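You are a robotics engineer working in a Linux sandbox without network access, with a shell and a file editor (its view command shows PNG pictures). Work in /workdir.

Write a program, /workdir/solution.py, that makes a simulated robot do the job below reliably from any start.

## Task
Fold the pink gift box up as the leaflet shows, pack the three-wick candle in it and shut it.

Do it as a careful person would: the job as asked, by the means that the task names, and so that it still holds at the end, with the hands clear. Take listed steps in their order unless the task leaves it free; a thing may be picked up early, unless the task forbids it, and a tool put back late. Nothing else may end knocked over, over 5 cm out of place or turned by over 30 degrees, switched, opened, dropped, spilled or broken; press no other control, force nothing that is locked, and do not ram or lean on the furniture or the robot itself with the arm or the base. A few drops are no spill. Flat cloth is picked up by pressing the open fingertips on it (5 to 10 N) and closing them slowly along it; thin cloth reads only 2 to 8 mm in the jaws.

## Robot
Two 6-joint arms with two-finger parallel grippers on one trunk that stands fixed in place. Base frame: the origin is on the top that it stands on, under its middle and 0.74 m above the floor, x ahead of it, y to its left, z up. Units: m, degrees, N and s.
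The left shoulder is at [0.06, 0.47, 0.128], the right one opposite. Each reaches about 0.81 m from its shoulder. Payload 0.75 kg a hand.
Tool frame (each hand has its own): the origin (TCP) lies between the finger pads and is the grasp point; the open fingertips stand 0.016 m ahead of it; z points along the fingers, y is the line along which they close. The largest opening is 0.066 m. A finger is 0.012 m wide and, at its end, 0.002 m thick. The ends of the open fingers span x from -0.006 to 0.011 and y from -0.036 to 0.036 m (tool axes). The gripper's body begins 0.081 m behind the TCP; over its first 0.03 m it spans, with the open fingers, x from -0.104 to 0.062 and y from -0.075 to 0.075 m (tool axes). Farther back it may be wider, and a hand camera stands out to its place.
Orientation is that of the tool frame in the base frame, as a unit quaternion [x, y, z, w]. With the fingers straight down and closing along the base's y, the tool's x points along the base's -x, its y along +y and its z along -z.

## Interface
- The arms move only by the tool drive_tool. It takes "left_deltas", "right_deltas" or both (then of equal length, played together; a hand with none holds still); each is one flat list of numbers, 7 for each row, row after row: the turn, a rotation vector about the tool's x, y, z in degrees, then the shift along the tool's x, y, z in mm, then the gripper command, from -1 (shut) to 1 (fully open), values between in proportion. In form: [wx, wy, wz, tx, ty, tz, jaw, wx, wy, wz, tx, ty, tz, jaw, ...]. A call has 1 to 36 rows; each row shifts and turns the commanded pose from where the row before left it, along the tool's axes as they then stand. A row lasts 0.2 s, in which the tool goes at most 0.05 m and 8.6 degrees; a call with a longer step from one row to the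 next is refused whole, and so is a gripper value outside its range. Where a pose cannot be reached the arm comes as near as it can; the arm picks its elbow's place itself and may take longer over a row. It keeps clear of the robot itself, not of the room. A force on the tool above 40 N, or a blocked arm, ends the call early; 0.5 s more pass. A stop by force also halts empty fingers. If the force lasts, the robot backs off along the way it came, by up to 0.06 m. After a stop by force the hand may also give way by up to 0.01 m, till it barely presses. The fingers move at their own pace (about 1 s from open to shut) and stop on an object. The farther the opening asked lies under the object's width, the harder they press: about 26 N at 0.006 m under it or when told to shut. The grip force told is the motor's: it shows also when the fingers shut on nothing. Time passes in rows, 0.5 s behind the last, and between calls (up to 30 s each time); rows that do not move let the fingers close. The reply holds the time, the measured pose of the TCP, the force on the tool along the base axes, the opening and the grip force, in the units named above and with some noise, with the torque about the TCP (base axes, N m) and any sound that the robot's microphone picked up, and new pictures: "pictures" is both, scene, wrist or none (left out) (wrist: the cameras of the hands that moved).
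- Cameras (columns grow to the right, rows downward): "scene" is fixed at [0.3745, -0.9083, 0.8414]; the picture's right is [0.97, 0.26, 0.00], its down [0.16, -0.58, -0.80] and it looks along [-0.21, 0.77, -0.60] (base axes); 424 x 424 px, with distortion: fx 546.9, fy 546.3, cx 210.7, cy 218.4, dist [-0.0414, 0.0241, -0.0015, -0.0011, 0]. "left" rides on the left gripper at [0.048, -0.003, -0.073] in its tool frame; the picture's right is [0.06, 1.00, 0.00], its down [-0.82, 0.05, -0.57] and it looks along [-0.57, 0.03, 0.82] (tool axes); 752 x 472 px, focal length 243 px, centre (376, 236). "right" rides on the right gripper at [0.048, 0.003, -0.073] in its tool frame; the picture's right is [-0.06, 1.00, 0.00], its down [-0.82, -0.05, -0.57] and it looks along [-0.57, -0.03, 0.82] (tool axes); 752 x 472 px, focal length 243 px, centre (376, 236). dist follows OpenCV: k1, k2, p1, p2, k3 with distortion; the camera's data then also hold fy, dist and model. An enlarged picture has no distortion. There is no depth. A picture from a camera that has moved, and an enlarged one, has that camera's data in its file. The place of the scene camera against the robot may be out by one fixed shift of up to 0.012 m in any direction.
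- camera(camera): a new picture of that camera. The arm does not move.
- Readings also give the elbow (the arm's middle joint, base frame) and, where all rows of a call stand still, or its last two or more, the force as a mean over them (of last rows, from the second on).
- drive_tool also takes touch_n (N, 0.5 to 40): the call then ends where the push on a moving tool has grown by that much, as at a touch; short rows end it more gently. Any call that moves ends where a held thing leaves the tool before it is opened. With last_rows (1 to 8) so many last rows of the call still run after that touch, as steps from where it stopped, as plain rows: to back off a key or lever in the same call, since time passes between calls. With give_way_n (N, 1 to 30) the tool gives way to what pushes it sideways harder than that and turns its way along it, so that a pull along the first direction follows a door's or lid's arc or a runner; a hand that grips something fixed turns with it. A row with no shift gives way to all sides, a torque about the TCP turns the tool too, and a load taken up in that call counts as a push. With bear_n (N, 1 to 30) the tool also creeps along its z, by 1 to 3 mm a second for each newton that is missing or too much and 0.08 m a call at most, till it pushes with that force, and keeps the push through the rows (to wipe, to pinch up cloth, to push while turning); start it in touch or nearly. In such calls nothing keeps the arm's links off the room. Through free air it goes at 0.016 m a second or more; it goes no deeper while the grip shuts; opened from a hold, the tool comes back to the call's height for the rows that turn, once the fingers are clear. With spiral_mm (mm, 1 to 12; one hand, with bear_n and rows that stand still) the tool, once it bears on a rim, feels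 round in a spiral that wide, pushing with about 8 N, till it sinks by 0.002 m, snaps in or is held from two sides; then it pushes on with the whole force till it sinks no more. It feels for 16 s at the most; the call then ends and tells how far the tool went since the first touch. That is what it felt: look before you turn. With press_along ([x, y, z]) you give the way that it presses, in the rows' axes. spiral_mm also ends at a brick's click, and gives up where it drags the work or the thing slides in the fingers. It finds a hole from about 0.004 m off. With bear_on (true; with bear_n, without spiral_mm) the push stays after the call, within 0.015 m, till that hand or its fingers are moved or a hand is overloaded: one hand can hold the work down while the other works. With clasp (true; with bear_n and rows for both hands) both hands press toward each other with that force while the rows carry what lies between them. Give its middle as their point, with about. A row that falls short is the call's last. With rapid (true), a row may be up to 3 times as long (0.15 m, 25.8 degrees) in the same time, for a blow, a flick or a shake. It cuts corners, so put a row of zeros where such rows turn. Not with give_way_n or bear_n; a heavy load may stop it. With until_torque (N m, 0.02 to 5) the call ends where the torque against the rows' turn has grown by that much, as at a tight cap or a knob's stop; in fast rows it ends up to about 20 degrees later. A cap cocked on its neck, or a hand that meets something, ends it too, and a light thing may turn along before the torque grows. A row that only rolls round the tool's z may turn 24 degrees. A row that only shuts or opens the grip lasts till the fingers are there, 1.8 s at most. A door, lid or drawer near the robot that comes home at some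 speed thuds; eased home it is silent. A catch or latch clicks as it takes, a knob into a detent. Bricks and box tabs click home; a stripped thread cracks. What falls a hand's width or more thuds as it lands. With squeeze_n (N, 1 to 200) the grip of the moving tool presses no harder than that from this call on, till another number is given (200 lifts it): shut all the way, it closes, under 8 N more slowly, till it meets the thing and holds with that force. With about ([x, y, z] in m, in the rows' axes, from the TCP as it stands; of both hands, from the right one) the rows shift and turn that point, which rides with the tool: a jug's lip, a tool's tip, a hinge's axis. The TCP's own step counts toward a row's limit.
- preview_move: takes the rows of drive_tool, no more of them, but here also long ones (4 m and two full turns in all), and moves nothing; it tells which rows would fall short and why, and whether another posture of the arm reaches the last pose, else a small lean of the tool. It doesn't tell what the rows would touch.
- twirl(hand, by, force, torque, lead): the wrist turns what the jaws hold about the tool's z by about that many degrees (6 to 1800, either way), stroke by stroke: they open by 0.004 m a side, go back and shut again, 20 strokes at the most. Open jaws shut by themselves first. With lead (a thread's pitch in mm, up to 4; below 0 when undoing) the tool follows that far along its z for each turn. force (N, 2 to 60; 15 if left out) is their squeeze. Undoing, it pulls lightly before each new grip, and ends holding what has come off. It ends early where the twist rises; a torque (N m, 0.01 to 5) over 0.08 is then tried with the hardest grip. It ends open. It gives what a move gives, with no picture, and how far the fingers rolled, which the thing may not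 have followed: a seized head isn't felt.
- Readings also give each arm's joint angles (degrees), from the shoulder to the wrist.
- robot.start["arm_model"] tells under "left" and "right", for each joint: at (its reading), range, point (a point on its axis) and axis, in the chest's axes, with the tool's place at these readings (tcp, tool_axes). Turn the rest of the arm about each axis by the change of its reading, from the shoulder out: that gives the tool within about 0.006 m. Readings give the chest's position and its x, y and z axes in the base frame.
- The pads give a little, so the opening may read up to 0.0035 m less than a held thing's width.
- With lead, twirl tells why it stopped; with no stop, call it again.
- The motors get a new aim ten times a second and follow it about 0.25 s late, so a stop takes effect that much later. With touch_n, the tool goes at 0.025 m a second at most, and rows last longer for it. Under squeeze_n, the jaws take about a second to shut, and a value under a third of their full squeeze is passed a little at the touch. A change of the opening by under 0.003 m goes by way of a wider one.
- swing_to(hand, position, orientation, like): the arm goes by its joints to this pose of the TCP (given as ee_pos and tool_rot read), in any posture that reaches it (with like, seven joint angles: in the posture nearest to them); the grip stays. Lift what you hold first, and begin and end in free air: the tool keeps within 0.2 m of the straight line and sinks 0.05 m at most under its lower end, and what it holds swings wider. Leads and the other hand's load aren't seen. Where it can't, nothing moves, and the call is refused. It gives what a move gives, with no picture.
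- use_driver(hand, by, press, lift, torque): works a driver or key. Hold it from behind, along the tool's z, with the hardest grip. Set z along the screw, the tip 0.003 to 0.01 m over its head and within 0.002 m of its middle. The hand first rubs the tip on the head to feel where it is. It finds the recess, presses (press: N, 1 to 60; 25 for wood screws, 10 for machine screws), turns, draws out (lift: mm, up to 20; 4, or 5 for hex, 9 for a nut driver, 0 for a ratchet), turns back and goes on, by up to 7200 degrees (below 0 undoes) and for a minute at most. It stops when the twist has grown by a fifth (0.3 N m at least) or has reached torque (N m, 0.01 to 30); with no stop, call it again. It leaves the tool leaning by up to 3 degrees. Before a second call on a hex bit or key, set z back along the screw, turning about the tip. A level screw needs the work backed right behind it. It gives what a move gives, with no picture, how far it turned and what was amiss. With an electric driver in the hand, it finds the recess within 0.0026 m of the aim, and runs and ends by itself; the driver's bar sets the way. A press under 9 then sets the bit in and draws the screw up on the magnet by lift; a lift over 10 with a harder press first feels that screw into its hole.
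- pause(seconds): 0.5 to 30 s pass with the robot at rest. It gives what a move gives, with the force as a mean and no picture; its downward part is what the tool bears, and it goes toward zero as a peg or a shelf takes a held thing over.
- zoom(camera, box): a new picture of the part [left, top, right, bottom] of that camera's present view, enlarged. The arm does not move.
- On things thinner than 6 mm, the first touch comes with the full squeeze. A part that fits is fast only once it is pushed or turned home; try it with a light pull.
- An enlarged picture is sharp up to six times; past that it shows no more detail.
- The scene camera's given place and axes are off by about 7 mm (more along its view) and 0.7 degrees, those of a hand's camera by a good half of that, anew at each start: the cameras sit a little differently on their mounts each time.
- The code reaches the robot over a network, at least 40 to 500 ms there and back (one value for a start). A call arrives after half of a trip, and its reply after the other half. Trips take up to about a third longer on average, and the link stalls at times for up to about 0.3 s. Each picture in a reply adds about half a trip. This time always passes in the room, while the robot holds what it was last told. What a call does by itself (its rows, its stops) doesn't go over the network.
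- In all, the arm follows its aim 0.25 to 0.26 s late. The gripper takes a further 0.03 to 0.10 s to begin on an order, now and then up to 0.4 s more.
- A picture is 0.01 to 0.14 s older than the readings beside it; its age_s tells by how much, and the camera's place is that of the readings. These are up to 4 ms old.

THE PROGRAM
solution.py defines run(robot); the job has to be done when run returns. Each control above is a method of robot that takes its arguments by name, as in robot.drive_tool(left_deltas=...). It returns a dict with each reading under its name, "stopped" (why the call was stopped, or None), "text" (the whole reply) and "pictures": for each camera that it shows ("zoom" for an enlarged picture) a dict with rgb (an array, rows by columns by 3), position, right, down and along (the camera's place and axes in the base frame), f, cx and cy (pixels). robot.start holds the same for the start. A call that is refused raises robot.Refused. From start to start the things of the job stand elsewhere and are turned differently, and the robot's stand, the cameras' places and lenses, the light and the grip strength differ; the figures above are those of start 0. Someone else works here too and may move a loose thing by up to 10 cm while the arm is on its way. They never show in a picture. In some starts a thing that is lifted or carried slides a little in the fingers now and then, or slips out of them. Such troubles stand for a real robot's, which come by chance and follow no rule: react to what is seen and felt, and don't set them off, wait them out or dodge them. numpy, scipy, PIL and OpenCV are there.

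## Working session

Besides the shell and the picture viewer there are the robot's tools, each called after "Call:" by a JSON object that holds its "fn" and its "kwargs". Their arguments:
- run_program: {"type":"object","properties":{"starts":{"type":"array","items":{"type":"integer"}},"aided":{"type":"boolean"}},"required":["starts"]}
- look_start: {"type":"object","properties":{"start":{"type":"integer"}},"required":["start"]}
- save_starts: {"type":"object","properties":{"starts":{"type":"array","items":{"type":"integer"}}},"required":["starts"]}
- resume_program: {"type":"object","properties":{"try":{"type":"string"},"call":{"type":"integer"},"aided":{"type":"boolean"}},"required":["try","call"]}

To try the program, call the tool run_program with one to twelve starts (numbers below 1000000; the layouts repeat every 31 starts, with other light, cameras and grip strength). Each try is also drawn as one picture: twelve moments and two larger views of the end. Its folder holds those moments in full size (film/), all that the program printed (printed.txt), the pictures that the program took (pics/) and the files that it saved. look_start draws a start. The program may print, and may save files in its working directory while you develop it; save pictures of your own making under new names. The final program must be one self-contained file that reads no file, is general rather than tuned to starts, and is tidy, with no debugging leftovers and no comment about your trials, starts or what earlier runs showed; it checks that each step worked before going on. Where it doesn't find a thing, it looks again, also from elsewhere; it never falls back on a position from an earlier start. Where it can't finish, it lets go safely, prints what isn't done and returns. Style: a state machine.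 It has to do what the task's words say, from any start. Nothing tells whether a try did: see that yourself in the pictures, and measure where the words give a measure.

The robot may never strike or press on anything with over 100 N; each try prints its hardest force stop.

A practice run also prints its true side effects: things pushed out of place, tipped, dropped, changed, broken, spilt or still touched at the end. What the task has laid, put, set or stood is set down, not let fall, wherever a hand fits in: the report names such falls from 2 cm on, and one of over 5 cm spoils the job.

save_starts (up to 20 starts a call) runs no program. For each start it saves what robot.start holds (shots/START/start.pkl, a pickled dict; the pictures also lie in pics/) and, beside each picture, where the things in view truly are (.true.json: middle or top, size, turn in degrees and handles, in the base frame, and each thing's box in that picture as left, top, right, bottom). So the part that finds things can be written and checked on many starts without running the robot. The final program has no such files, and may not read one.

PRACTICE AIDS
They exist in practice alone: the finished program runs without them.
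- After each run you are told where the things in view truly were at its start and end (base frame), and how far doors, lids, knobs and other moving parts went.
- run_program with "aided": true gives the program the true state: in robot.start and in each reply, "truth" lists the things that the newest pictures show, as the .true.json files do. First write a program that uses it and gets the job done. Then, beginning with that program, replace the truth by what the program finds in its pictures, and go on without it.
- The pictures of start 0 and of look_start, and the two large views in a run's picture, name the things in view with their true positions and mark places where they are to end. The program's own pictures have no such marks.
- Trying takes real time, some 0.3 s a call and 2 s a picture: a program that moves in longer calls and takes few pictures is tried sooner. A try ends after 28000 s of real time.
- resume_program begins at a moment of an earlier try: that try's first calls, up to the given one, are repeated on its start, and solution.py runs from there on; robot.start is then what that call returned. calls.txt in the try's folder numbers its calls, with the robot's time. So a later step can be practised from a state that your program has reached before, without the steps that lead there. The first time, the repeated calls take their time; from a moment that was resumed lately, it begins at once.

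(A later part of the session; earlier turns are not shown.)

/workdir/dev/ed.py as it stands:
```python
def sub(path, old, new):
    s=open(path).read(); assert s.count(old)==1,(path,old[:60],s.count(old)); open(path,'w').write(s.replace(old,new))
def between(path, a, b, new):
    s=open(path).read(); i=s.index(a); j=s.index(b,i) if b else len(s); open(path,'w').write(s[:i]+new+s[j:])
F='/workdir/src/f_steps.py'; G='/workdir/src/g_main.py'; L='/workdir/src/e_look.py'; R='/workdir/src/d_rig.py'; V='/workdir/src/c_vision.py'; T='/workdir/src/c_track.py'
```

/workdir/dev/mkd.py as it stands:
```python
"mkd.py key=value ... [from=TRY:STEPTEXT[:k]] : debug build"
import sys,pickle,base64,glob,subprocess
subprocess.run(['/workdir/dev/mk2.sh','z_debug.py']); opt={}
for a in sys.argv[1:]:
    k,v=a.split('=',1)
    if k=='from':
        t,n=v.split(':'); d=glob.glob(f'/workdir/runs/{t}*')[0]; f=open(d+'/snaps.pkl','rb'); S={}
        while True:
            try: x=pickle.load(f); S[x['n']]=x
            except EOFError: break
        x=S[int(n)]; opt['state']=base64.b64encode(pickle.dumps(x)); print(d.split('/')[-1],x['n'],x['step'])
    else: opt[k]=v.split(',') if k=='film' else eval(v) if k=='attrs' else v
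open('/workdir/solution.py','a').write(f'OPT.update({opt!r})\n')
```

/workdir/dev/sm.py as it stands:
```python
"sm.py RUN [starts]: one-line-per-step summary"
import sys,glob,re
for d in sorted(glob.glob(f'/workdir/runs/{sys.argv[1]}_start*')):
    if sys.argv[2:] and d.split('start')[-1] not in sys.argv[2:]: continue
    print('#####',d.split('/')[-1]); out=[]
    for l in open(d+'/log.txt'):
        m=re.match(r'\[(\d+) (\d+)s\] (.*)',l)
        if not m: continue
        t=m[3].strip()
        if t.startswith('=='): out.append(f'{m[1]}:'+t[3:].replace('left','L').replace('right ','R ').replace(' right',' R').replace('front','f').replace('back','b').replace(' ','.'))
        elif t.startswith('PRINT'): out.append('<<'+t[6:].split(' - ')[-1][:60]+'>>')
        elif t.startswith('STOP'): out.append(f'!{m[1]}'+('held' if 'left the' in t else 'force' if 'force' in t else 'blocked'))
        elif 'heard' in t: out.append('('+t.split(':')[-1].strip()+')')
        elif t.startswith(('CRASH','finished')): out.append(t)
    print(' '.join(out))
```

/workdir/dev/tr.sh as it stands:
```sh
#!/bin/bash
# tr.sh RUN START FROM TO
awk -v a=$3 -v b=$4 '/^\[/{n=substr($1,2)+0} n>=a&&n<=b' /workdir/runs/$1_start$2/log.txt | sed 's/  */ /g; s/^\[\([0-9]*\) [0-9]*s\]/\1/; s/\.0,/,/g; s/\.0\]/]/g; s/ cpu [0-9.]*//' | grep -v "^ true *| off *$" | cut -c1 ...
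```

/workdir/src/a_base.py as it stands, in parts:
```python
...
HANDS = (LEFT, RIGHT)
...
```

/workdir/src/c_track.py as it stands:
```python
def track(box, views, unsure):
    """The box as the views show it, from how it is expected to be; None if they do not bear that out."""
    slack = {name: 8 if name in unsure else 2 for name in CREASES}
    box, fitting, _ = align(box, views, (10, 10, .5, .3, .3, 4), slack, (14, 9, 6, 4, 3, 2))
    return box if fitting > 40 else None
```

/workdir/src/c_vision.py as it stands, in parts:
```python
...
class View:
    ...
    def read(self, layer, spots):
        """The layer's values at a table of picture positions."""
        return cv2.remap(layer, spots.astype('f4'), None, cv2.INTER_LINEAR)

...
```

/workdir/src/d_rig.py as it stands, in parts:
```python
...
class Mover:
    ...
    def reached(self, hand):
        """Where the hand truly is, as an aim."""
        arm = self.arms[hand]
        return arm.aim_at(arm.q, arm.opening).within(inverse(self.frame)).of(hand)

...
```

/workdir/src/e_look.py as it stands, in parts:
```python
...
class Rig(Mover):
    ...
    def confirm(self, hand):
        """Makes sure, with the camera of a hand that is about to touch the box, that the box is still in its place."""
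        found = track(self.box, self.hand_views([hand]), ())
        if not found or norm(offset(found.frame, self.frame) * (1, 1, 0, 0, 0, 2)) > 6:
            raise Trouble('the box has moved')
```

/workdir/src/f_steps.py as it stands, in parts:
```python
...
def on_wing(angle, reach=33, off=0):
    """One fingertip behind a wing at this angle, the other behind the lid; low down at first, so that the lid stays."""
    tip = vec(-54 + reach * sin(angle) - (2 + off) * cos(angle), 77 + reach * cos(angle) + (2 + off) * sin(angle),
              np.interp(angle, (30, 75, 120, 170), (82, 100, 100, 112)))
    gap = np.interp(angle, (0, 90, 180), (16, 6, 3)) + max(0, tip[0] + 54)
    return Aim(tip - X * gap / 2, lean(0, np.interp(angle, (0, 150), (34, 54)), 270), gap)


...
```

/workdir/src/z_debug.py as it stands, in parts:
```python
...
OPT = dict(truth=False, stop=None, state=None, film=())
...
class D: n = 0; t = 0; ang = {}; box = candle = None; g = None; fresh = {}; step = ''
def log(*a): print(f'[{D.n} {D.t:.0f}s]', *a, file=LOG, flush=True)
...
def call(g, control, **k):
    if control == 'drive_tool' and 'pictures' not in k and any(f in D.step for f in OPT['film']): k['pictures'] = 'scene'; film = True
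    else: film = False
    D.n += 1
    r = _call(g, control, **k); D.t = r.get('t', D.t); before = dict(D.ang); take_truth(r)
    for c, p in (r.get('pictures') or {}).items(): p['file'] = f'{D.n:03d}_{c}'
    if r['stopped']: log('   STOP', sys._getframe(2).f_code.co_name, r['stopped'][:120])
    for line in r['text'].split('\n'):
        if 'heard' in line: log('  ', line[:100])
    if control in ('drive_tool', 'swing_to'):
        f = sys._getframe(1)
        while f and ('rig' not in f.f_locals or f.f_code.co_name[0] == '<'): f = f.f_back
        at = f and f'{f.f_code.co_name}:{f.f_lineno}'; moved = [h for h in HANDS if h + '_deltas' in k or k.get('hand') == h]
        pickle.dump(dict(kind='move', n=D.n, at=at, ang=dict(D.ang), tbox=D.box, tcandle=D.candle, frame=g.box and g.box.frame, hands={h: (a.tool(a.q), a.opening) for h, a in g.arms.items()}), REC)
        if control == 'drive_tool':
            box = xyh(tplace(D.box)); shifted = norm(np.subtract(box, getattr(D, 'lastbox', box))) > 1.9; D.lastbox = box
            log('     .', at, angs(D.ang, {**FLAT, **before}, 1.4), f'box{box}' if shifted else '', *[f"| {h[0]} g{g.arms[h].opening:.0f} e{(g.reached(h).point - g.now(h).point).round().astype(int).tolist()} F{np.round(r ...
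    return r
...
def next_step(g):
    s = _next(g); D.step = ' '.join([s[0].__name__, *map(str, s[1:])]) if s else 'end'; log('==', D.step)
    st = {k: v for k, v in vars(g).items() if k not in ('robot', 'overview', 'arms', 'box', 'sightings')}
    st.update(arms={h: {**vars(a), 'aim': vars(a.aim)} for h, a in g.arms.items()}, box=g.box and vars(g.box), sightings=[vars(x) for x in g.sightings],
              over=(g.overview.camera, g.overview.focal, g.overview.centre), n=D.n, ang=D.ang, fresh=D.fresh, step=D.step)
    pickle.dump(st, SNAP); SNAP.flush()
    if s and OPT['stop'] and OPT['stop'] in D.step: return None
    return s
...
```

```bash
cd /workdir; dev/tr.sh 070 29 324 356 170; grep -n "fold_wing" runs/065_start0/log.txt | head -3;  dev/tr.sh 065 0 320 366 150 | grep -v "^ true"
```

```text
324 . pack_candle:1492 | l g66 e[0,0,-3] F[7,-4,0] | r g66 e[-1,2,-5] F[5,2,-4]
325 track 3 prior [215.3, -7.3, -0] got [215.5, -6.5, -0.1] true [223, -6, -1] 
 true fro=86 lid=-2 | off 
325 == fold_wing right
327 . hold:1110 | l g66 e[0,3,-6] F[-4,11,-5]
327 track 1 prior [215.5, -6.5, -0.1] got [216.2, -12.9, -0.2] true [223, -6, -1] 
327 PRINT fold_wing right - the box has moved
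327 == recover
328 . back_away:1656 | l g66 e[-1,1,-3] F[2,-3,6]
329 . back_away:1657 | l g66 e[1,-1,1] F[8,-10,3]
331 . recover:1666 | l g66 e[-1,0,-3] F[6,-4,-1] | r g66 e[0,0,-2] F[3,3,-2]
332 track 3 prior [215.5, -6.5, -0.1] got [215.5, -6.6, -0.2] true [223, -6, -1] 
332 == fold_wing right
334 . hold:1110 | l g66 e[0,2,-4] F[-3,4,-1]
334 track 1 prior [215.5, -6.6, -0.2] got [216.3, -13.1, -0.1] true [223, -6, -1] 
334 PRINT fold_wing right - the box has moved
334 == recover
335 . back_away:1656 | l g66 e[0,0,-4] F[1,-3,5]
336 . back_away:1657 | l g66 e[-2,-1,0] F[8,-9,3]
338 . recover:1666 | l g66 e[0,0,-3] F[7,-6,1] | r g66 e[-1,0,0] F[2,2,-2]
339 track 3 prior [215.5, -6.6, -0.2] got [215.5, -6.6, -0.1] true [223, -6, -1] 
339 == fold_wing right
341 . hold:1110 | l g66 e[0,2,-5] F[-5,12,-6]
341 track 1 prior [215.5, -6.6, -0.1] got [215.9, -10.8, 0.2] true [223, -6, -1] 
342 . hold:1111 | l g28 e[0,0,-5] F[2,-4,5]
343 . hold:1112 | l g2 e[-1,1,-7] F[8,-14,3]
344 . hold:1120 | l g2 e[-1,1,-6] F[4,-7,11]
345 . hold:1121 | l g2 e[-1,1,-6] F[4,-6,10] | r g66 e[0,0,0] F[2,1,-1]
346 track 3 prior [215.5, -6.6, -0.1] got [214.4, -7.1, 0.1] true [222, -6, -1] 
348 . overfold_wing:1518 | r g16 e[-1,-2,3] F[-2,-10,0]
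349 . overfold_wing:1519 fro=91 bac=92 Rwin=19 lid=7 box[223, -3, -1] | l g2 e[-1,3,-6] F[3,-2,10] | r g13 e[1,0,0] F[-3,-11,1]
350 . leave_wing:1526 lid=11 box[227, -6, 3] | r g43 e[-2,-1,-1] F[1,11,-3]
351 . leave_wing:1528 Rwin=15 lid=3 | r g43 e[-1,-1,2] F[-7,-4,-2]
353 . fold_wing:1533 | l g2 e[1,3,-6] F[2,0,10] | r g66 e[-2,2,-3] F[-2,0,-6]
354 track 3 prior [214.4, -7.1, 0.1] got [218.9, -8.4, 3.6] true [227, -6, 3] 
 true fro=91 bac=91 Rwin=15 lid=3 | off 
354 == fold_wing right
354 PRINT Not done: fold_wing right
355 . back_away:1656 | l g23 e[-2,2,-7] F[-2,2,1]
356 . back_away:1657 | l g23 e[-2,-1,-1] F[8,-10,0]
337:[320 725s] == fold_wing right
347:[329 746s]      . overfold_wing:1400   | r g16 e[0,0,1] F[0,-9,0]
348:[330 750s]      . overfold_wing:1401 bac=88 Rwin=160 lid=-3  | l g2 e[-3,-1,-2] F[3,-8,14] | r g17 e[3,1,-1] F[1,0,4]
320 track 3 prior [214.9, -0.3, -0.5] got [215.9, -0.6, -0.5] true [219, 1, -1] 
320 == fold_wing right
322 . hold:1106 | l g66 e[0,2,-5] F[-4,9,-4]
322 track 1 prior [215.9, -0.6, -0.5] got [216.3, -5.2, -1.6] true [219, 1, -1] 
323 . hold:1107 | l g28 e[-2,0,-2] F[1,-1,4]
324 . hold:1108 | l g2 e[-2,0,-3] F[1,-1,5]
325 . hold:1116 | l g2 e[-2,0,-2] F[3,-6,13]
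326 . hold:1117 | l g2 e[-2,0,-2] F[2,-7,13] | r g66 e[0,1,-3] F[0,1,0]
327 track 3 prior [215.9, -0.6, -0.5] got [213.8, 0.6, 0.4] true [218, 0, 0] 
329 . overfold_wing:1400 | r g16 e[0,0,1] F[0,-9,0]
330 . overfold_wing:1401 bac=88 Rwin=160 lid=-3 | l g2 e[-3,-1,-2] F[3,-8,14] | r g17 e[3,1,-1] F[1,0,4]
331 . leave_wing:1407 Rwin=82 lid=-2 | r g44 e[1,0,0] F[4,10,-2]
332 . leave_wing:1409 | r g44 e[0,0,0] F[-7,-5,-1]
334 . fold_wing:1414 | l g2 e[-3,0,-2] F[2,-5,12] | r g66 e[-2,1,-3] F[-4,-1,-4]
335 track 3 prior [213.8, 0.6, 0.4] got [212.5, 2.3, -0.4] true [216, 0, -1] 
335 == shut_lid right
336 . let_go:1093 | l g30 e[0,2,-5] F[7,-11,0]
339 . hold:1106 | r g66 e[0,2,-4] F[-5,-9,-6]
339 track 1 prior [212.5, 2.3, -0.4] got [213.8, -0.5, -0.4] true [216, 1, -1] 
340 . hold:1107 | r g28 e[-1,1,-2] F[2,2,4]
341 . hold:1108 box[214, 1, -2] | r g2 e[0,0,-3] F[2,3,7]
342 . hold:1116 | r g2 e[0,0,-2] F[2,5,12]
343 . hold:1117 | l g66 e[-1,1,-4] F[4,-4,-3] | r g2 e[0,0,-2] F[2,5,12]
344 track 3 prior [212.5, 2.3, -0.4] got [211.8, 0.4, -1.2] true [214, 1, -2] 
346 . overfold_wing:1400 | l g16 e[0,-1,2] F[-1,11,-1]
347 . overfold_wing:1401 bac=91 lid=-3 Lwin=154 | l g19 e[3,1,0] F[1,0,5] | r g2 e[-1,0,-2] F[-1,-2,11]
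348 . shut_lid:1429 Lwin=172 box[213, -1, 0] | l g6 e[4,1,0] F[-1,18,3]
349 . let_go:1093 box[211, -3, 0] | r g30 e[1,1,-6] F[8,13,1]
351 . shut_lid:1434 lid=8 box[210, -4, -3] | l g6 e[0,0,1] F[-8,10,1]
353 . shut_lid:1438 | r g16 e[-1,-1,-1] F[-2,-12,-4]
354 . shut_lid:1439 lid=24 tuc=2 box[211, 1, 5] | r g36 e[-4,-3,8] F[-3,2,13]
355 . leave_wing:1407 lid=27 Lwin=103 | l g43 e[0,0,0] F[5,-11,-5]
356 . leave_wing:1409 | l g43 e[-1,0,1] F[-9,5,-2]
357 . shut_lid:1442 Rwin=89 lid=88 box[223, -1, 9] | r g37 e[2,0,1] F[-10,-11,1]
358 . shut_lid:1445 lid=72 box[233, -1, 11] | r g53 e[1,1,-8] F[-2,-1,-6]
359 . press_lid:1454 lid=50 | r g0 e[0,1,-1] F[-5,-12,-4]
360 . press_lid:1455 lid=88 | r g0 e[-1,2,3] F[-2,2,16]
361 . press_lid:1456 lid=85 | r g0 e[1,0,-5] F[-2,-1,-6]
362 . press_lid:1456 lid=53 | r g0 e[2,0,-2] F[6,10,0]
365 . press_lid:1457 | l g66 e[-2,2,-7] F[2,0,-7] | r g66 e[1,1,-3] F[3,4,-5]
366 track 3 prior [211.8, 0.4, -1.2] got [226.7, -2.9, 6.4] true [234, -1, 11] 
366 == shut_lid right
```

```bash
cd /workdir; cat > /tmp/e.py <<'E'
exec(open('/workdir/dev/ed.py').read())
sub(F,"np.interp(angle, (30, 75, 120, 170), (82, 100, 100, 112))","np.interp(angle, (30, 120, 170), (98, 102, 112))")
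sub(F,"; low down at first, so that the lid stays","")
sub(L,"(1, 1, 0, 0, 0, 2)) > 6:","(1, 1, 0, 0, 0, 2)) > 10:")
E
python3 /tmp/e.py; python3 dev/mkd.py truth=1 from=070_start29:325 film=fold_wing,shut_lid
```

```text
070_start29 325 fold_wing right
```

Call:
{"fn": "resume_program", "kwargs": {"try": "070_start29", "call": 325, "aided": true}}

```text
start 29: the program ran to its end; ended at 903 s after 97 calls; force stops 0; side effects: none; picture: runs/071_start29/film.png
truly, at the start (base frame, m): pink gift box middle [0.222, -0.014, 0.002], turned 89.0 degrees; three-wick candle middle [0.108, 0.269, 0.017], turned 28.0 degrees; pink gift box inside top [0.218, -0.014, 0.003], turned 89.0 degrees; pink gift box left front ear middle [0.3, -0.123, 0.002], turned to -0.0 degrees (shut 90.0, open 0.0); pink gift box front wall middle [0.302, -0.014, 0.002], turned to 0.0 degrees (shut 90.0, open 0.0); pink gift box left outer wall middle [0.22, -0.129, 0.002], turned to -0.0 degrees (shut 90.0, open 0.0); pink gift box left wall top middle [0.22, -0.158, 0.002], turned to 0.0 degrees (shut 90.0, open 0.0); pink gift box right front ear middle [0.302, 0.094, 0.002], turned to -0.0 degrees (shut 90.0, open 0.0); pink gift box left inner wall middle [0.22, -0.188, 0.002], turned to 0.0 degrees (shut 90.0, open 0.0); pink gift box left back ear middle [0.141, -0.121, 0.002], turned to 0.0 degrees (shut 90.0, open 0.0); pink gift box right outer wall middle [0.223, 0.101, 0.002], turned to -0.0 degrees (shut 90.0, open 0.0); pink gift box back wall middle [0.141, -0.013, 0.002], turned to -0.0 degrees (shut 90.0, open 0.0); pink gift box right inner wall middle [0.223, 0.161, 0.002], turned to 0.0 degrees (shut 90.0, open 0.0); pink gift box right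 wall top middle [0.223, 0.131, 0.002], turned to 0.0 degrees (shut 90.0, open 0.0); pink gift box right back ear middle [0.143, 0.096, 0.002], turned to 0.0 degrees (shut 90.0, open 0.0); pink gift box left lid wing middle [0.06, -0.108, 0.002], turned to 0.0 degrees (shut 90.0, open 0.0)
truly, at the end (base frame, m): pink gift box middle [0.254, 0.009, 0.001], turned 108.0 degrees; three-wick candle middle [0.229, -0.001, 0.02], turned 108.0 degrees; pink gift box inside top [0.25, 0.008, 0.003], turned 108.0 degrees; pink gift box left lid wing middle [0.266, -0.07, 0.088], turned to 83.9 degrees (shut 90.0, open 0.0); pink gift box right lid wing middle [0.22, 0.074, 0.088], turned to 103.3 degrees (shut 90.0, open 0.0); pink gift box right wall top middle [0.228, 0.09, 0.055], turned to 86.8 degrees (shut 90.0, open 0.0); pink gift box left wall top middle [0.28, -0.072, 0.055], turned to 88.9 degrees (shut 90.0, open 0.0); pink gift box right outer wall middle [0.227, 0.093, 0.028], turned to 89.5 degrees (shut 90.0, open 0.0); pink gift box right inner wall middle [0.229, 0.086, 0.029], turned to 92.4 degrees (shut 90.0, open 0.0); pink gift box left back ear middle [0.249, -0.082, 0.028], turned to 89.4 degrees (shut 90.0, open 0.0); pink gift box left outer wall middle [0.281, -0.076, 0.028], turned to 89.5 degrees (shut 90.0, open 0.0); pink gift box tuck flap middle [0.274, 0.015, 0.152], turned to 29.1 degrees (shut 90.0, open 0.0); pink gift box left inner wall middle [0.279, -0.069, 0.029], turned to 90.3 degrees (shut 90.0, open 0.0); pink gift box lid middle [0.227, 0.0, 0.098], turned to 38.2 degrees (shut 90.0, open 0.0); pink gift box front wall middle [0.305, 0.025, 0.028], turned to 91.4 degrees (shut 90.0, open 0.0); pink gift box back wall middle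 [0.201, -0.008, 0.028], turned to 85.6 degrees (shut 90.0, open 0.0)
truly, parts that move: pink gift box left front ear turns from 90 (shut) to 0 (open) degrees: -0 at the start, -0 to 89.5 on the way, 89.5 at the end; pink gift box front wall turns from 90 (shut) to 0 (open) degrees: 0 at the start, 0 to 91.5 on the way, 91.4 at the end; pink gift box left outer wall turns from 90 (shut) to 0 (open) degrees: -0 at the start, -0 to 89.5 on the way, 89.5 at the end; pink gift box left wall top turns from 90 (shut) to 0 (open) degrees: 0 at the start, 0 to 89 on the way, 88.9 at the end; pink gift box right front ear turns from 90 (shut) to 0 (open) degrees: -0 at the start, -0 to 89.9 on the way, 89.5 at the end; pink gift box left inner wall turns from 90 (shut) to 0 (open) degrees: 0 at the start, 0 to 90.3 on the way, 90.3 at the end; pink gift box left back ear turns from 90 (shut) to 0 (open) degrees: 0 at the start, 0 to 89.5 on the way, 89.4 at the end; pink gift box right outer wall turns from 90 (shut) to 0 (open) degrees: -0 at the start, -0 to 90.5 on the way, 89.5 at the end
```

```bash
cd /workdir; python3 dev/sm.py 071; dev/tr.sh 071 29 325 420 150 | grep -E "==|\. |STOP|heard|PRINT|track" | grep -v "^ true"
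```

```text
##### 071_start29
325:fold_wing.R 340:fold_wing.R 348:shut_lid.R <<the flaps of the lid are not folded>> 376:recover 381:shut_lid.R <<the flaps of the lid are not folded>> 406:recover 413:shut_lid.R <<the front wall is not between the fingers>> 417:recover 422:shut_lid.R <<Not done: shut_lid right>> finished Rfear=90 fro=91 Rout=90 Rtop=89 Lfear=90 Rinn=90 Rbear=89 Lout=90 bac=86 Linn=92 Ltop=87 Lbear=90 Rwin=84 lid=38 Lwin=103 tuc=29
325 == fold_wing right
327 . hold:1110 | l g66 e[0,2,-5] F[-1,1,-1]
327 track 1 prior [215.5, -6.5, -0.1] got [215.8, -12.7, -0.1] true [223, -6, -1] 
328 . hold:1111 | l g28 e[-1,-1,-3] F[2,-4,5]
329 . hold:1112 box[221, -6, 0] | l g2 e[-2,0,-6] F[8,-15,4]
330 . hold:1120 | l g2 e[-2,0,-5] F[6,-14,14]
331 . hold:1121 | l g2 e[-2,0,-6] F[5,-12,13] | r g66 e[0,0,-3] F[5,3,-2]
332 track 3 prior [215.5, -6.5, -0.1] got [213.7, -7.7, 0.7] true [221, -6, 0] 
334 . overfold_wing:1518 | r g16 e[0,0,4] F[0,-9,0]
335 . overfold_wing:1519 fro=90 bac=92 Rwin=12 lid=8 box[224, -4, 0] | l g2 e[0,2,-6] F[4,-4,10] | r g12 e[-1,0,1] F[-3,-11,2]
336 . leave_wing:1526 Rwin=15 lid=13 box[226, -6, 3] | r g44 e[-3,0,1] F[1,12,-3]
337 . leave_wing:1528 Rwin=7 lid=5 | r g44 e[1,0,2] F[-7,-5,-3]
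339 . fold_wing:1533 | l g2 e[1,2,-6] F[3,-2,11] | r g66 e[-1,2,-1] F[-3,-4,-5]
340 track 3 prior [213.7, -7.7, 0.7] got [219.1, -8.5, 3.3] true [226, -6, 3] 
340 == fold_wing right
342 . overfold_wing:1518 | r g16 e[0,-1,1] F[-4,-9,-1]
343 . overfold_wing:1519 Rwin=157 lid=6 box[222, -3, 0] | l g2 e[-2,3,-6] F[-3,8,8] | r g15 e[-1,0,-1] F[-2,-7,-2]
344 . leave_wing:1526 Rwin=84 | r g44 e[2,1,-1] F[6,9,-3]
345 . leave_wing:1528 | r g44 e[3,1,-1] F[-9,-5,-1]
347 . fold_wing:1533 | l g2 e[-2,3,-6] F[-1,4,9] | r g66 e[-1,2,-7] F[2,0,-6]
348 track 3 prior [219.1, -8.5, 3.3] got [214.6, -4.4, 0.9] true [222, -4, 0] 
348 == shut_lid right
349 . let_go:1097 | l g30 e[0,0,-7] F[8,-15,1]
352 . hold:1110 | r g66 e[-1,2,-6] F[-2,-3,-3]
352 track 1 prior [214.6, -4.4, 0.9] got [214.4, -2.8, 0.8] true [222, -4, 0] 
353 . hold:1111 | r g28 e[-1,0,-3] F[1,3,4]
354 . hold:1112 box[220, -3, 0] | r g2 e[-2,0,-4] F[1,0,6]
355 . hold:1120 | r g2 e[-2,0,-3] F[4,9,12]
356 . hold:1121 | l g66 e[-1,1,-3] F[3,-4,-2] | r g2 e[-2,0,-3] F[1,5,11]
357 track 3 prior [214.6, -4.4, 0.9] got [211.8, -4.1, 0.3] true [220, -3, 0] 
359 . overfold_wing:1518 | l g16 e[-1,1,0] F[-3,10,0]
360 . overfold_wing:1519 Lwin=156 | l g18 e[3,-3,1] F[2,2,4] | r g2 e[-2,0,-3] F[1,4,13]
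361 . take_lid:1539 Lwin=172 | l g7 e[3,0,-2] F[3,2,-6]
362 . take_lid:1542 lid=12 | l g7 e[2,0,-1] F[-11,10,1] | r g2 e[-2,1,-3] F[8,3,13]
363 . let_go:1097 lid=11 box[223, -6, -1] | r g30 e[2,0,-6] F[9,12,0]
365 . take_lid:1545 | l g6 e[8,-1,2] F[-4,5,2] | r g66 e[0,1,-5] F[2,4,-6]
366 track 3 prior [211.8, -4.1, 0.3] got [216.5, -9.5, -0.3] true [224, -7, -1] 
368 . fold_tuck:1562 | r g16 e[0,0,1] F[-3,-13,-4]
369 . fold_tuck:1563 lid=20 tuc=2 box[232, -1, 3] | r g37 e[-3,-2,9] F[-2,4,16]
370 . leave_wing:1526 lid=8 Lwin=104 box[259, 1, 14] | l g43 e[0,-1,0] F[5,-11,-3]
371 . leave_wing:1528 | l g43 e[-1,2,2] F[-9,5,-2]
373 . fold_tuck:1568 | l g66 e[0,3,-6] F[-1,1,-7] | r g37 e[-3,1,-3] F[0,-2,2]
374 track 3 prior [216.5, -9.5, -0.3] got None true [259, 1, 14] 
375 . fold_tuck:1568 | l g66 e[0,2,-5] F[0,-1,-6] | r g37 e[-3,1,-4] F[-1,-2,2]
376 track 3 prior [248.5, -1.5, 11.7] got [251.5, -0.2, 14] true [259, 1, 14] 
376 PRINT shut_lid right - the flaps of the lid are not folded
376 == recover
377 . back_away:1656 lid=10 | r g57 e[-1,1,-1] F[1,6,0]
378 . back_away:1657 lid=8 | r g57 e[-1,0,-1] F[2,10,3]
380 . recover:1666 | l g66 e[1,1,-2] F[3,-3,-4] | r g66 e[0,1,0] F[1,0,1]
381 track 3 prior [251.5, -0.2, 14] got [251.5, 0.2, 14.2] true [259, 1, 14] 
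381 == shut_lid right
383 . hold:1110 | r g66 e[-1,1,-4] F[-4,-7,-3]
383 track 1 prior [251.5, 0.2, 14.2] got [252.5, 2.5, 14.5] true [259, 1, 14] 
384 . hold:1111 | r g28 e[0,1,-3] F[2,2,4]
385 . hold:1112 | r g2 e[-1,1,-3] F[1,-1,5]
386 . hold:1119 box[226, 1, 0] | r g2 e[4,1,-3] F[9,14,1]
387 . hold:1120 | r g2 e[3,1,-3] F[8,11,12]
388 . hold:1121 | l g66 e[1,1,-1] F[1,-1,-1] | r g2 e[3,1,-3] F[7,11,11]
389 track 3 prior [215, 0, 0] got [218.1, -0.2, -0.3] true [226, 1, -1] 
391 . overfold_wing:1518 | l g38 e[0,0,1] F[-4,9,2]
392 . overfold_wing:1519 Lwin=150 | l g19 e[1,3,-4] F[3,1,3] | r g2 e[3,2,-3] F[4,5,11]
393 . take_lid:1539 lid=9 Lwin=172 | l g6 e[1,3,-5] F[-1,9,-8]
394 . take_lid:1542 lid=14 | l g6 e[2,3,-4] F[-12,12,-1] | r g2 e[3,3,-3] F[13,10,15]
395 . let_go:1097 lid=10 tuc=-2 box[229, -4, -3] | r g30 e[0,1,-7] F[9,14,1]
397 . take_lid:1545 | l g5 e[9,2,-1] F[-4,5,0] | r g66 e[0,1,-4] F[4,4,-5]
398 track 3 prior [218.1, -0.2, -0.3] got [222.3, -6.8, -2.5] true [230, -5, -3] 
400 . fold_tuck:1562 | r g16 e[0,1,1] F[-3,-13,-4]
401 . fold_tuck:1563 lid=18 tuc=2 box[240, 3, 1] | r g36 e[-3,-2,11] F[-4,0,17]
402 . leave_wing:1526 lid=24 Lwin=104 box[234, 0, 7] | l g44 e[0,-1,0] F[6,-9,-4]
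403 . leave_wing:1528 | l g44 e[0,1,-1] F[-9,5,-3]
405 . fold_tuck:1568 | l g66 e[-1,2,-6] F[2,-1,-6] | r g36 e[-2,0,-3] F[-2,-1,5]
406 track 3 prior [222.3, -6.8, -2.5] got [226.6, -2, 7.8] true [234, 0, 7] 
406 PRINT shut_lid right - the flaps of the lid are not folded
406 == recover
407 . back_away:1656 lid=11 box[271, 7, 16] | r g56 e[0,0,-2] F[0,1,4]
408 . back_away:1657 | r g56 e[-1,3,1] F[2,9,3]
410 . recover:1666 | l g66 e[0,1,-3] F[3,-2,-2] | r g66 e[0,0,1] F[4,5,1]
411 track 3 prior [226.6, -2, 7.8] got None true [271, 7, 16] 
412 . recover:1666 | l g66 e[0,1,-3] F[2,-2,-2] | r g66 e[0,0,1] F[4,3,0]
413 track 3 prior [262.6, 6, 15.8] got [263.4, 7.7, 16.7] true [271, 7, 16] 
413 == shut_lid right
415 . hold:1110 | r g66 e[-1,2,-5] F[-7,-10,-5]
415 track 1 prior [263.4, 7.7, 16.7] got [263.9, 9.4, 17.3] true [271, 7, 16] 
416 . hold:1111 bac=86 Rwin=88 lid=88 tuc=54 box[232, 2, 18] | r g28 e[3,3,5] F[4,-1,11]
417 . hold:1112 bac=87 lid=86 tuc=61 | r g0 e[3,2,1] F[-5,-13,4]
417 PRINT shut_lid right - the front wall is not between the fingers
417 == recover
418 . back_away:1656 | r g20 e[0,-1,0] F[12,18,6]
419 . back_away:1657 bac=86 Rwin=84 lid=38 tuc=29 box[254, 9, 18] | r g20 e[0,-1,-4] F[11,10,2]
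```

```bash
cd /workdir; ls runs/071_start29/pics | grep scene.png | tr '\n' ' '; cat dev/mont.py
```

```text
381_scene.png 382_scene.png 383_scene.png 387_scene.png 388_scene.png 389_scene.png 390_scene.png 395_scene.png 396_scene.png 397_scene.png 398_scene.png 402_scene.png 406_scene.png 407_scene.png 408_scene.png 412_scene.png 413_scene.png 414_scene.png 415_scene.png 416_scene.png 421_scene.png 422_scene.png 423_scene.png 424_scene.png 437_scene.png 438_scene.png 439_scene.png 440_scene.png 444_scene.png 445_scene.png 446_scene.png 447_scene.png 448_scene.png 453_scene.png 454_scene.png 455_scene.png 456_scene.png 469_scene.png 470_scene.png import sys,glob
from PIL import Image,ImageDraw
def mont(fs,cols,w,out='/workdir/pics/m1.png'):
    ims=[Image.open(f).convert('RGB') for f in fs]
    ims=[im.resize((w,int(im.height*w/im.width)),Image.LANCZOS) for im in ims]
    rows=[ims[i:i+cols] for i in range(0,len(ims),cols)]
    W=Image.new('RGB',(w*cols,sum(max(i.height for i in r) for r in rows)))
    y=0;k=0
    for r in rows:
        for i,im in enumerate(r):
            W.paste(im,(i*w,y)); ImageDraw.Draw(W).text((i*w+3,y+3),fs[k].split('/')[-1][:-4],fill=(0,255,0));k+=1
        y+=max(i.height for i in r)
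    W.save(out)
if __name__=='__main__':
    cols=int(sys.argv[1]);w=int(sys.argv[2]); mont(sys.argv[3:],cols,w)
```

```bash
cd /workdir; cat > dev/crop.py <<'E'
"crop.py cols scale x0 y0 x1 y1 files"
import sys,cv2,numpy as np
c,s,x0,y0,x1,y1=map(float,sys.argv[1:7]); c=int(c); ims=[]
for f in sys.argv[7:]:
    im=cv2.resize(cv2.imread(f)[int(y0):int(y1),int(x0):int(x1)],None,fx=s,fy=s,interpolation=cv2.INTER_CUBIC); cv2.putText(im,f.split('/')[-1][:3],(3,14),0,.5,(0,255,0)); ims.append(im)
ims+=[ims[0]*0]*(-len(ims)%c); cv2.imwrite('/workdir/pics/m1.png',np.vstack([np.hstack(ims[i:i+c]) for i in range(0,len(ims),c)]))
E
cd runs/071_start29/pics; python3 ../../../dev/mont.py 3 424 387_scene.png 388_scene.png 421_scene.png
```

```text
(no output)
```

View /workdir/pics/m1.png

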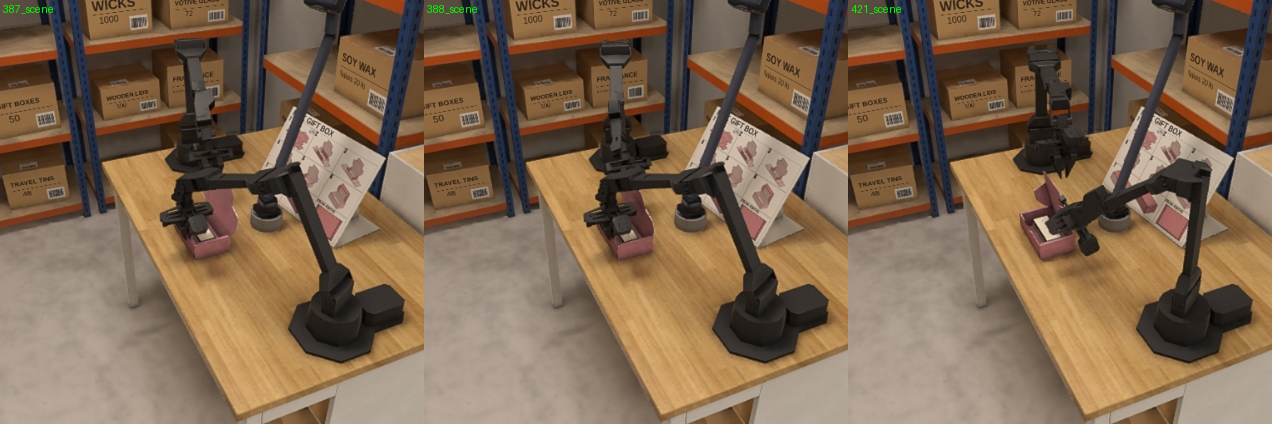

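```bash
cd /workdir; cat > /tmp/e.py <<'E'
exec(open('/workdir/dev/ed.py').read())
Z='/workdir/src/z_debug.py'
sub(Z,"    D.n += 1\n","""    f = sys._getframe(1); names = []
    while f: names.append(f.f_code.co_name); f = f.f_back
    if control == 'drive_tool' and set(names) & set(OPT.get('split', '').split(',')) and 'glide' not in names and 'look' not in names and 'hold' not in names and 'let_go' not in names and names.count('call') < 2:
        keys = [x for x in k if x.endswith('_deltas')]; rows = int(OPT.get('rows', 3)) * 7
        for i in range(0, len(k[keys[0]]), rows):
            r = call(g, control, **{**k, 'pictures': 'wrist', **{x: k[x][i:i + rows] for x in keys}})
            log('        at', *[f'{h[0]}{g.reached(h).point.round().astype(int).tolist()}' for h in HANDS])
            if r['stopped']: break
        return r
    D.n += 1
""")
sub(Z,"    if OPT['state'] and 0" if 0 else "    if s and OPT['stop'] and OPT['stop'] in D.step: return None","    D.steps = getattr(D, 'steps', 0) + 1\n    if s and OPT['stop'] and OPT['stop'] in D.step or D.steps > int(OPT.get('steps', 999)): return None")
E
python3 /tmp/e.py; python3 dev/mkd.py truth=1 from=070_start29:325 split=overfold_wing steps=1 rows=2
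```

```text
070_start29 325 fold_wing right
```

Call:
{"fn": "resume_program", "kwargs": {"try": "070_start29", "call": 325, "aided": true}}

```text
start 29: the program ran to its end; ended at 728 s after 24 calls; force stops 0; side effects: gift mailer front is still touched; picture: runs/072_start29/film.png
truly, at the start (base frame, m): pink gift box middle [0.222, -0.014, 0.002], turned 89.0 degrees; three-wick candle middle [0.108, 0.269, 0.017], turned 28.0 degrees; pink gift box inside top [0.218, -0.014, 0.003], turned 89.0 degrees; pink gift box left front ear middle [0.3, -0.123, 0.002], turned to -0.0 degrees (shut 90.0, open 0.0); pink gift box front wall middle [0.302, -0.014, 0.002], turned to 0.0 degrees (shut 90.0, open 0.0); pink gift box left outer wall middle [0.22, -0.129, 0.002], turned to -0.0 degrees (shut 90.0, open 0.0); pink gift box left wall top middle [0.22, -0.158, 0.002], turned to 0.0 degrees (shut 90.0, open 0.0); pink gift box right front ear middle [0.302, 0.094, 0.002], turned to -0.0 degrees (shut 90.0, open 0.0); pink gift box left inner wall middle [0.22, -0.188, 0.002], turned to 0.0 degrees (shut 90.0, open 0.0); pink gift box left back ear middle [0.141, -0.121, 0.002], turned to 0.0 degrees (shut 90.0, open 0.0); pink gift box right outer wall middle [0.223, 0.101, 0.002], turned to -0.0 degrees (shut 90.0, open 0.0); pink gift box back wall middle [0.141, -0.013, 0.002], turned to -0.0 degrees (shut 90.0, open 0.0); pink gift box right inner wall middle [0.223, 0.161, 0.002], turned to 0.0 degrees (shut 90.0, open 0.0); pink gift box right wall top middle [0.223, 0.131, 0.002], turned to 0.0 degrees (shut 90.0, open 0.0); pink gift box right back ear middle [0.143, 0.096, 0.002], turned to 0.0 degrees (shut 90.0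, open 0.0); pink gift box left lid wing middle [0.06, -0.108, 0.002], turned to 0.0 degrees (shut 90.0, open 0.0)
truly, at the end (base frame, m): pink gift box middle [0.226, -0.006, 0.001], turned 93.0 degrees; three-wick candle middle [0.226, -0.01, 0.02], turned 93.0 degrees; pink gift box inside top [0.222, -0.006, 0.003], turned 93.0 degrees; pink gift box front wall middle [0.28, -0.003, 0.028], turned to 90.1 degrees (shut 90.0, open 0.0); pink gift box right front ear middle [0.253, 0.081, 0.027], turned to 89.5 degrees (shut 90.0, open 0.0); pink gift box right inner wall middle [0.222, 0.076, 0.029], turned to 92.4 degrees (shut 90.0, open 0.0); pink gift box right wall top middle [0.222, 0.08, 0.055], turned to 86.8 degrees (shut 90.0, open 0.0); pink gift box right outer wall middle [0.222, 0.083, 0.028], turned to 89.5 degrees (shut 90.0, open 0.0); pink gift box back wall middle [0.173, -0.008, 0.028], turned to 91.4 degrees (shut 90.0, open 0.0); pink gift box lid middle [0.18, -0.008, 0.106], turned to 5.9 degrees (shut 90.0, open 0.0); pink gift box left wall top middle [0.231, -0.091, 0.055], turned to 89.0 degrees (shut 90.0, open 0.0); pink gift box left outer wall middle [0.231, -0.094, 0.028], turned to 89.5 degrees (shut 90.0, open 0.0); pink gift box left lid wing middle [0.189, -0.103, 0.107], turned to 9.7 degrees (shut 90.0, open 0.0); pink gift box right lid wing middle [0.176, 0.088, 0.107], turned to 0.1 degrees (shut 90.0, open 0.0); pink gift box tuck flap middle [0.19, -0.007, 0.181], turned to -0.0 degrees (shut 90.0, open 0.0)
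truly, parts that move: pink gift box left front ear turns from 90 (shut) to 0 (open) degrees: -0 at the start, -0 to 89.4 on the way, 89.4 at the end; pink gift box front wall turns from 90 (shut) to 0 (open) degrees: 0 at the start, 0 to 90.1 on the way, 90.1 at the end; pink gift box left outer wall turns from 90 (shut) to 0 (open) degrees: -0 at the start, -0 to 89.5 on the way, 89.5 at the end; pink gift box left wall top turns from 90 (shut) to 0 (open) degrees: 0 at the start, 0 to 89 on the way, 89 at the end; pink gift box right front ear turns from 90 (shut) to 0 (open) degrees: -0 at the start, -0 to 89.5 on the way, 89.5 at the end; pink gift box left inner wall turns from 90 (shut) to 0 (open) degrees: 0 at the start, 0 to 90.3 on the way, 90.3 at the end; pink gift box left back ear turns from 90 (shut) to 0 (open) degrees: 0 at the start, 0 to 89.5 on the way, 89.5 at the end; pink gift box right outer wall turns from 90 (shut) to 0 (open) degrees: -0 at the start, -0 to 89.5 on the way, 89.5 at the end
```

```bash
cd /workdir; dev/tr.sh 072 29 332 420 150 | grep -E "\. | at " | sed 's/| l g.*//; s/ at l[^r]*//' | paste - - | cut -c1-110; ls runs/072_start29/pics | grep right.png | tr '\n' ' '
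```

```text
334 . overfold_wing:1518 | r g15 e[0,0,4] F[-2,-10,0]	335 . overfold_wing:1519 Rwin=5 lid=4 
335r[-74, 110, 97]	335r[-74, 110, 97]
336 . overfold_wing:1519 bac=88 Rwin=14 lid=7 	336r[-62, 108, 100]
336r[-62, 108, 100]	337 . overfold_wing:1519 bac=92 lid=10 
337r[-55, 102, 101]	337r[-55, 102, 101]
338 . overfold_wing:1519 Rwin=20 lid=16 	338r[-51, 94, 101]
338r[-51, 94, 101]	339 . overfold_wing:1519 Rwin=26 lid=17 box[221, -4, 0] 
339r[-52, 82, 101]	339r[-52, 82, 101]
340 . overfold_wing:1519 Rwin=13 box[223, -3, 0] 	340r[-55, 69, 104]
340r[-55, 69, 104]	341 . overfold_wing:1519 Rwin=16 lid=15 
341r[-55, 58, 106]	341r[-55, 58, 106]
342 . overfold_wing:1519 	342r[-55, 52, 109]
342r[-55, 52, 109]	343 . overfold_wing:1519 lid=10 
343r[-58, 49, 111]	343r[-58, 49, 111]
344 . overfold_wing:1519 Rwin=12 lid=8 	344r[-60, 46, 112]
344r[-60, 46, 112]	345 . leave_wing:1526 Rwin=16 lid=12 box[227, -6, 3] | r g43 e[-3,0,0] F[1,9,-3]
346 . leave_wing:1528 Rwin=10 lid=6 | r g44 e[0,1,2] F[-8,-6,-1]	348 . fold_wing:1533 
385_right.png 389_right.png 390_right.png 391_right.png 392_right.png 393_right.png 394_right.png 395_right.png 396_right.png 397_right.png 398_right.png 403_right.png 
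```

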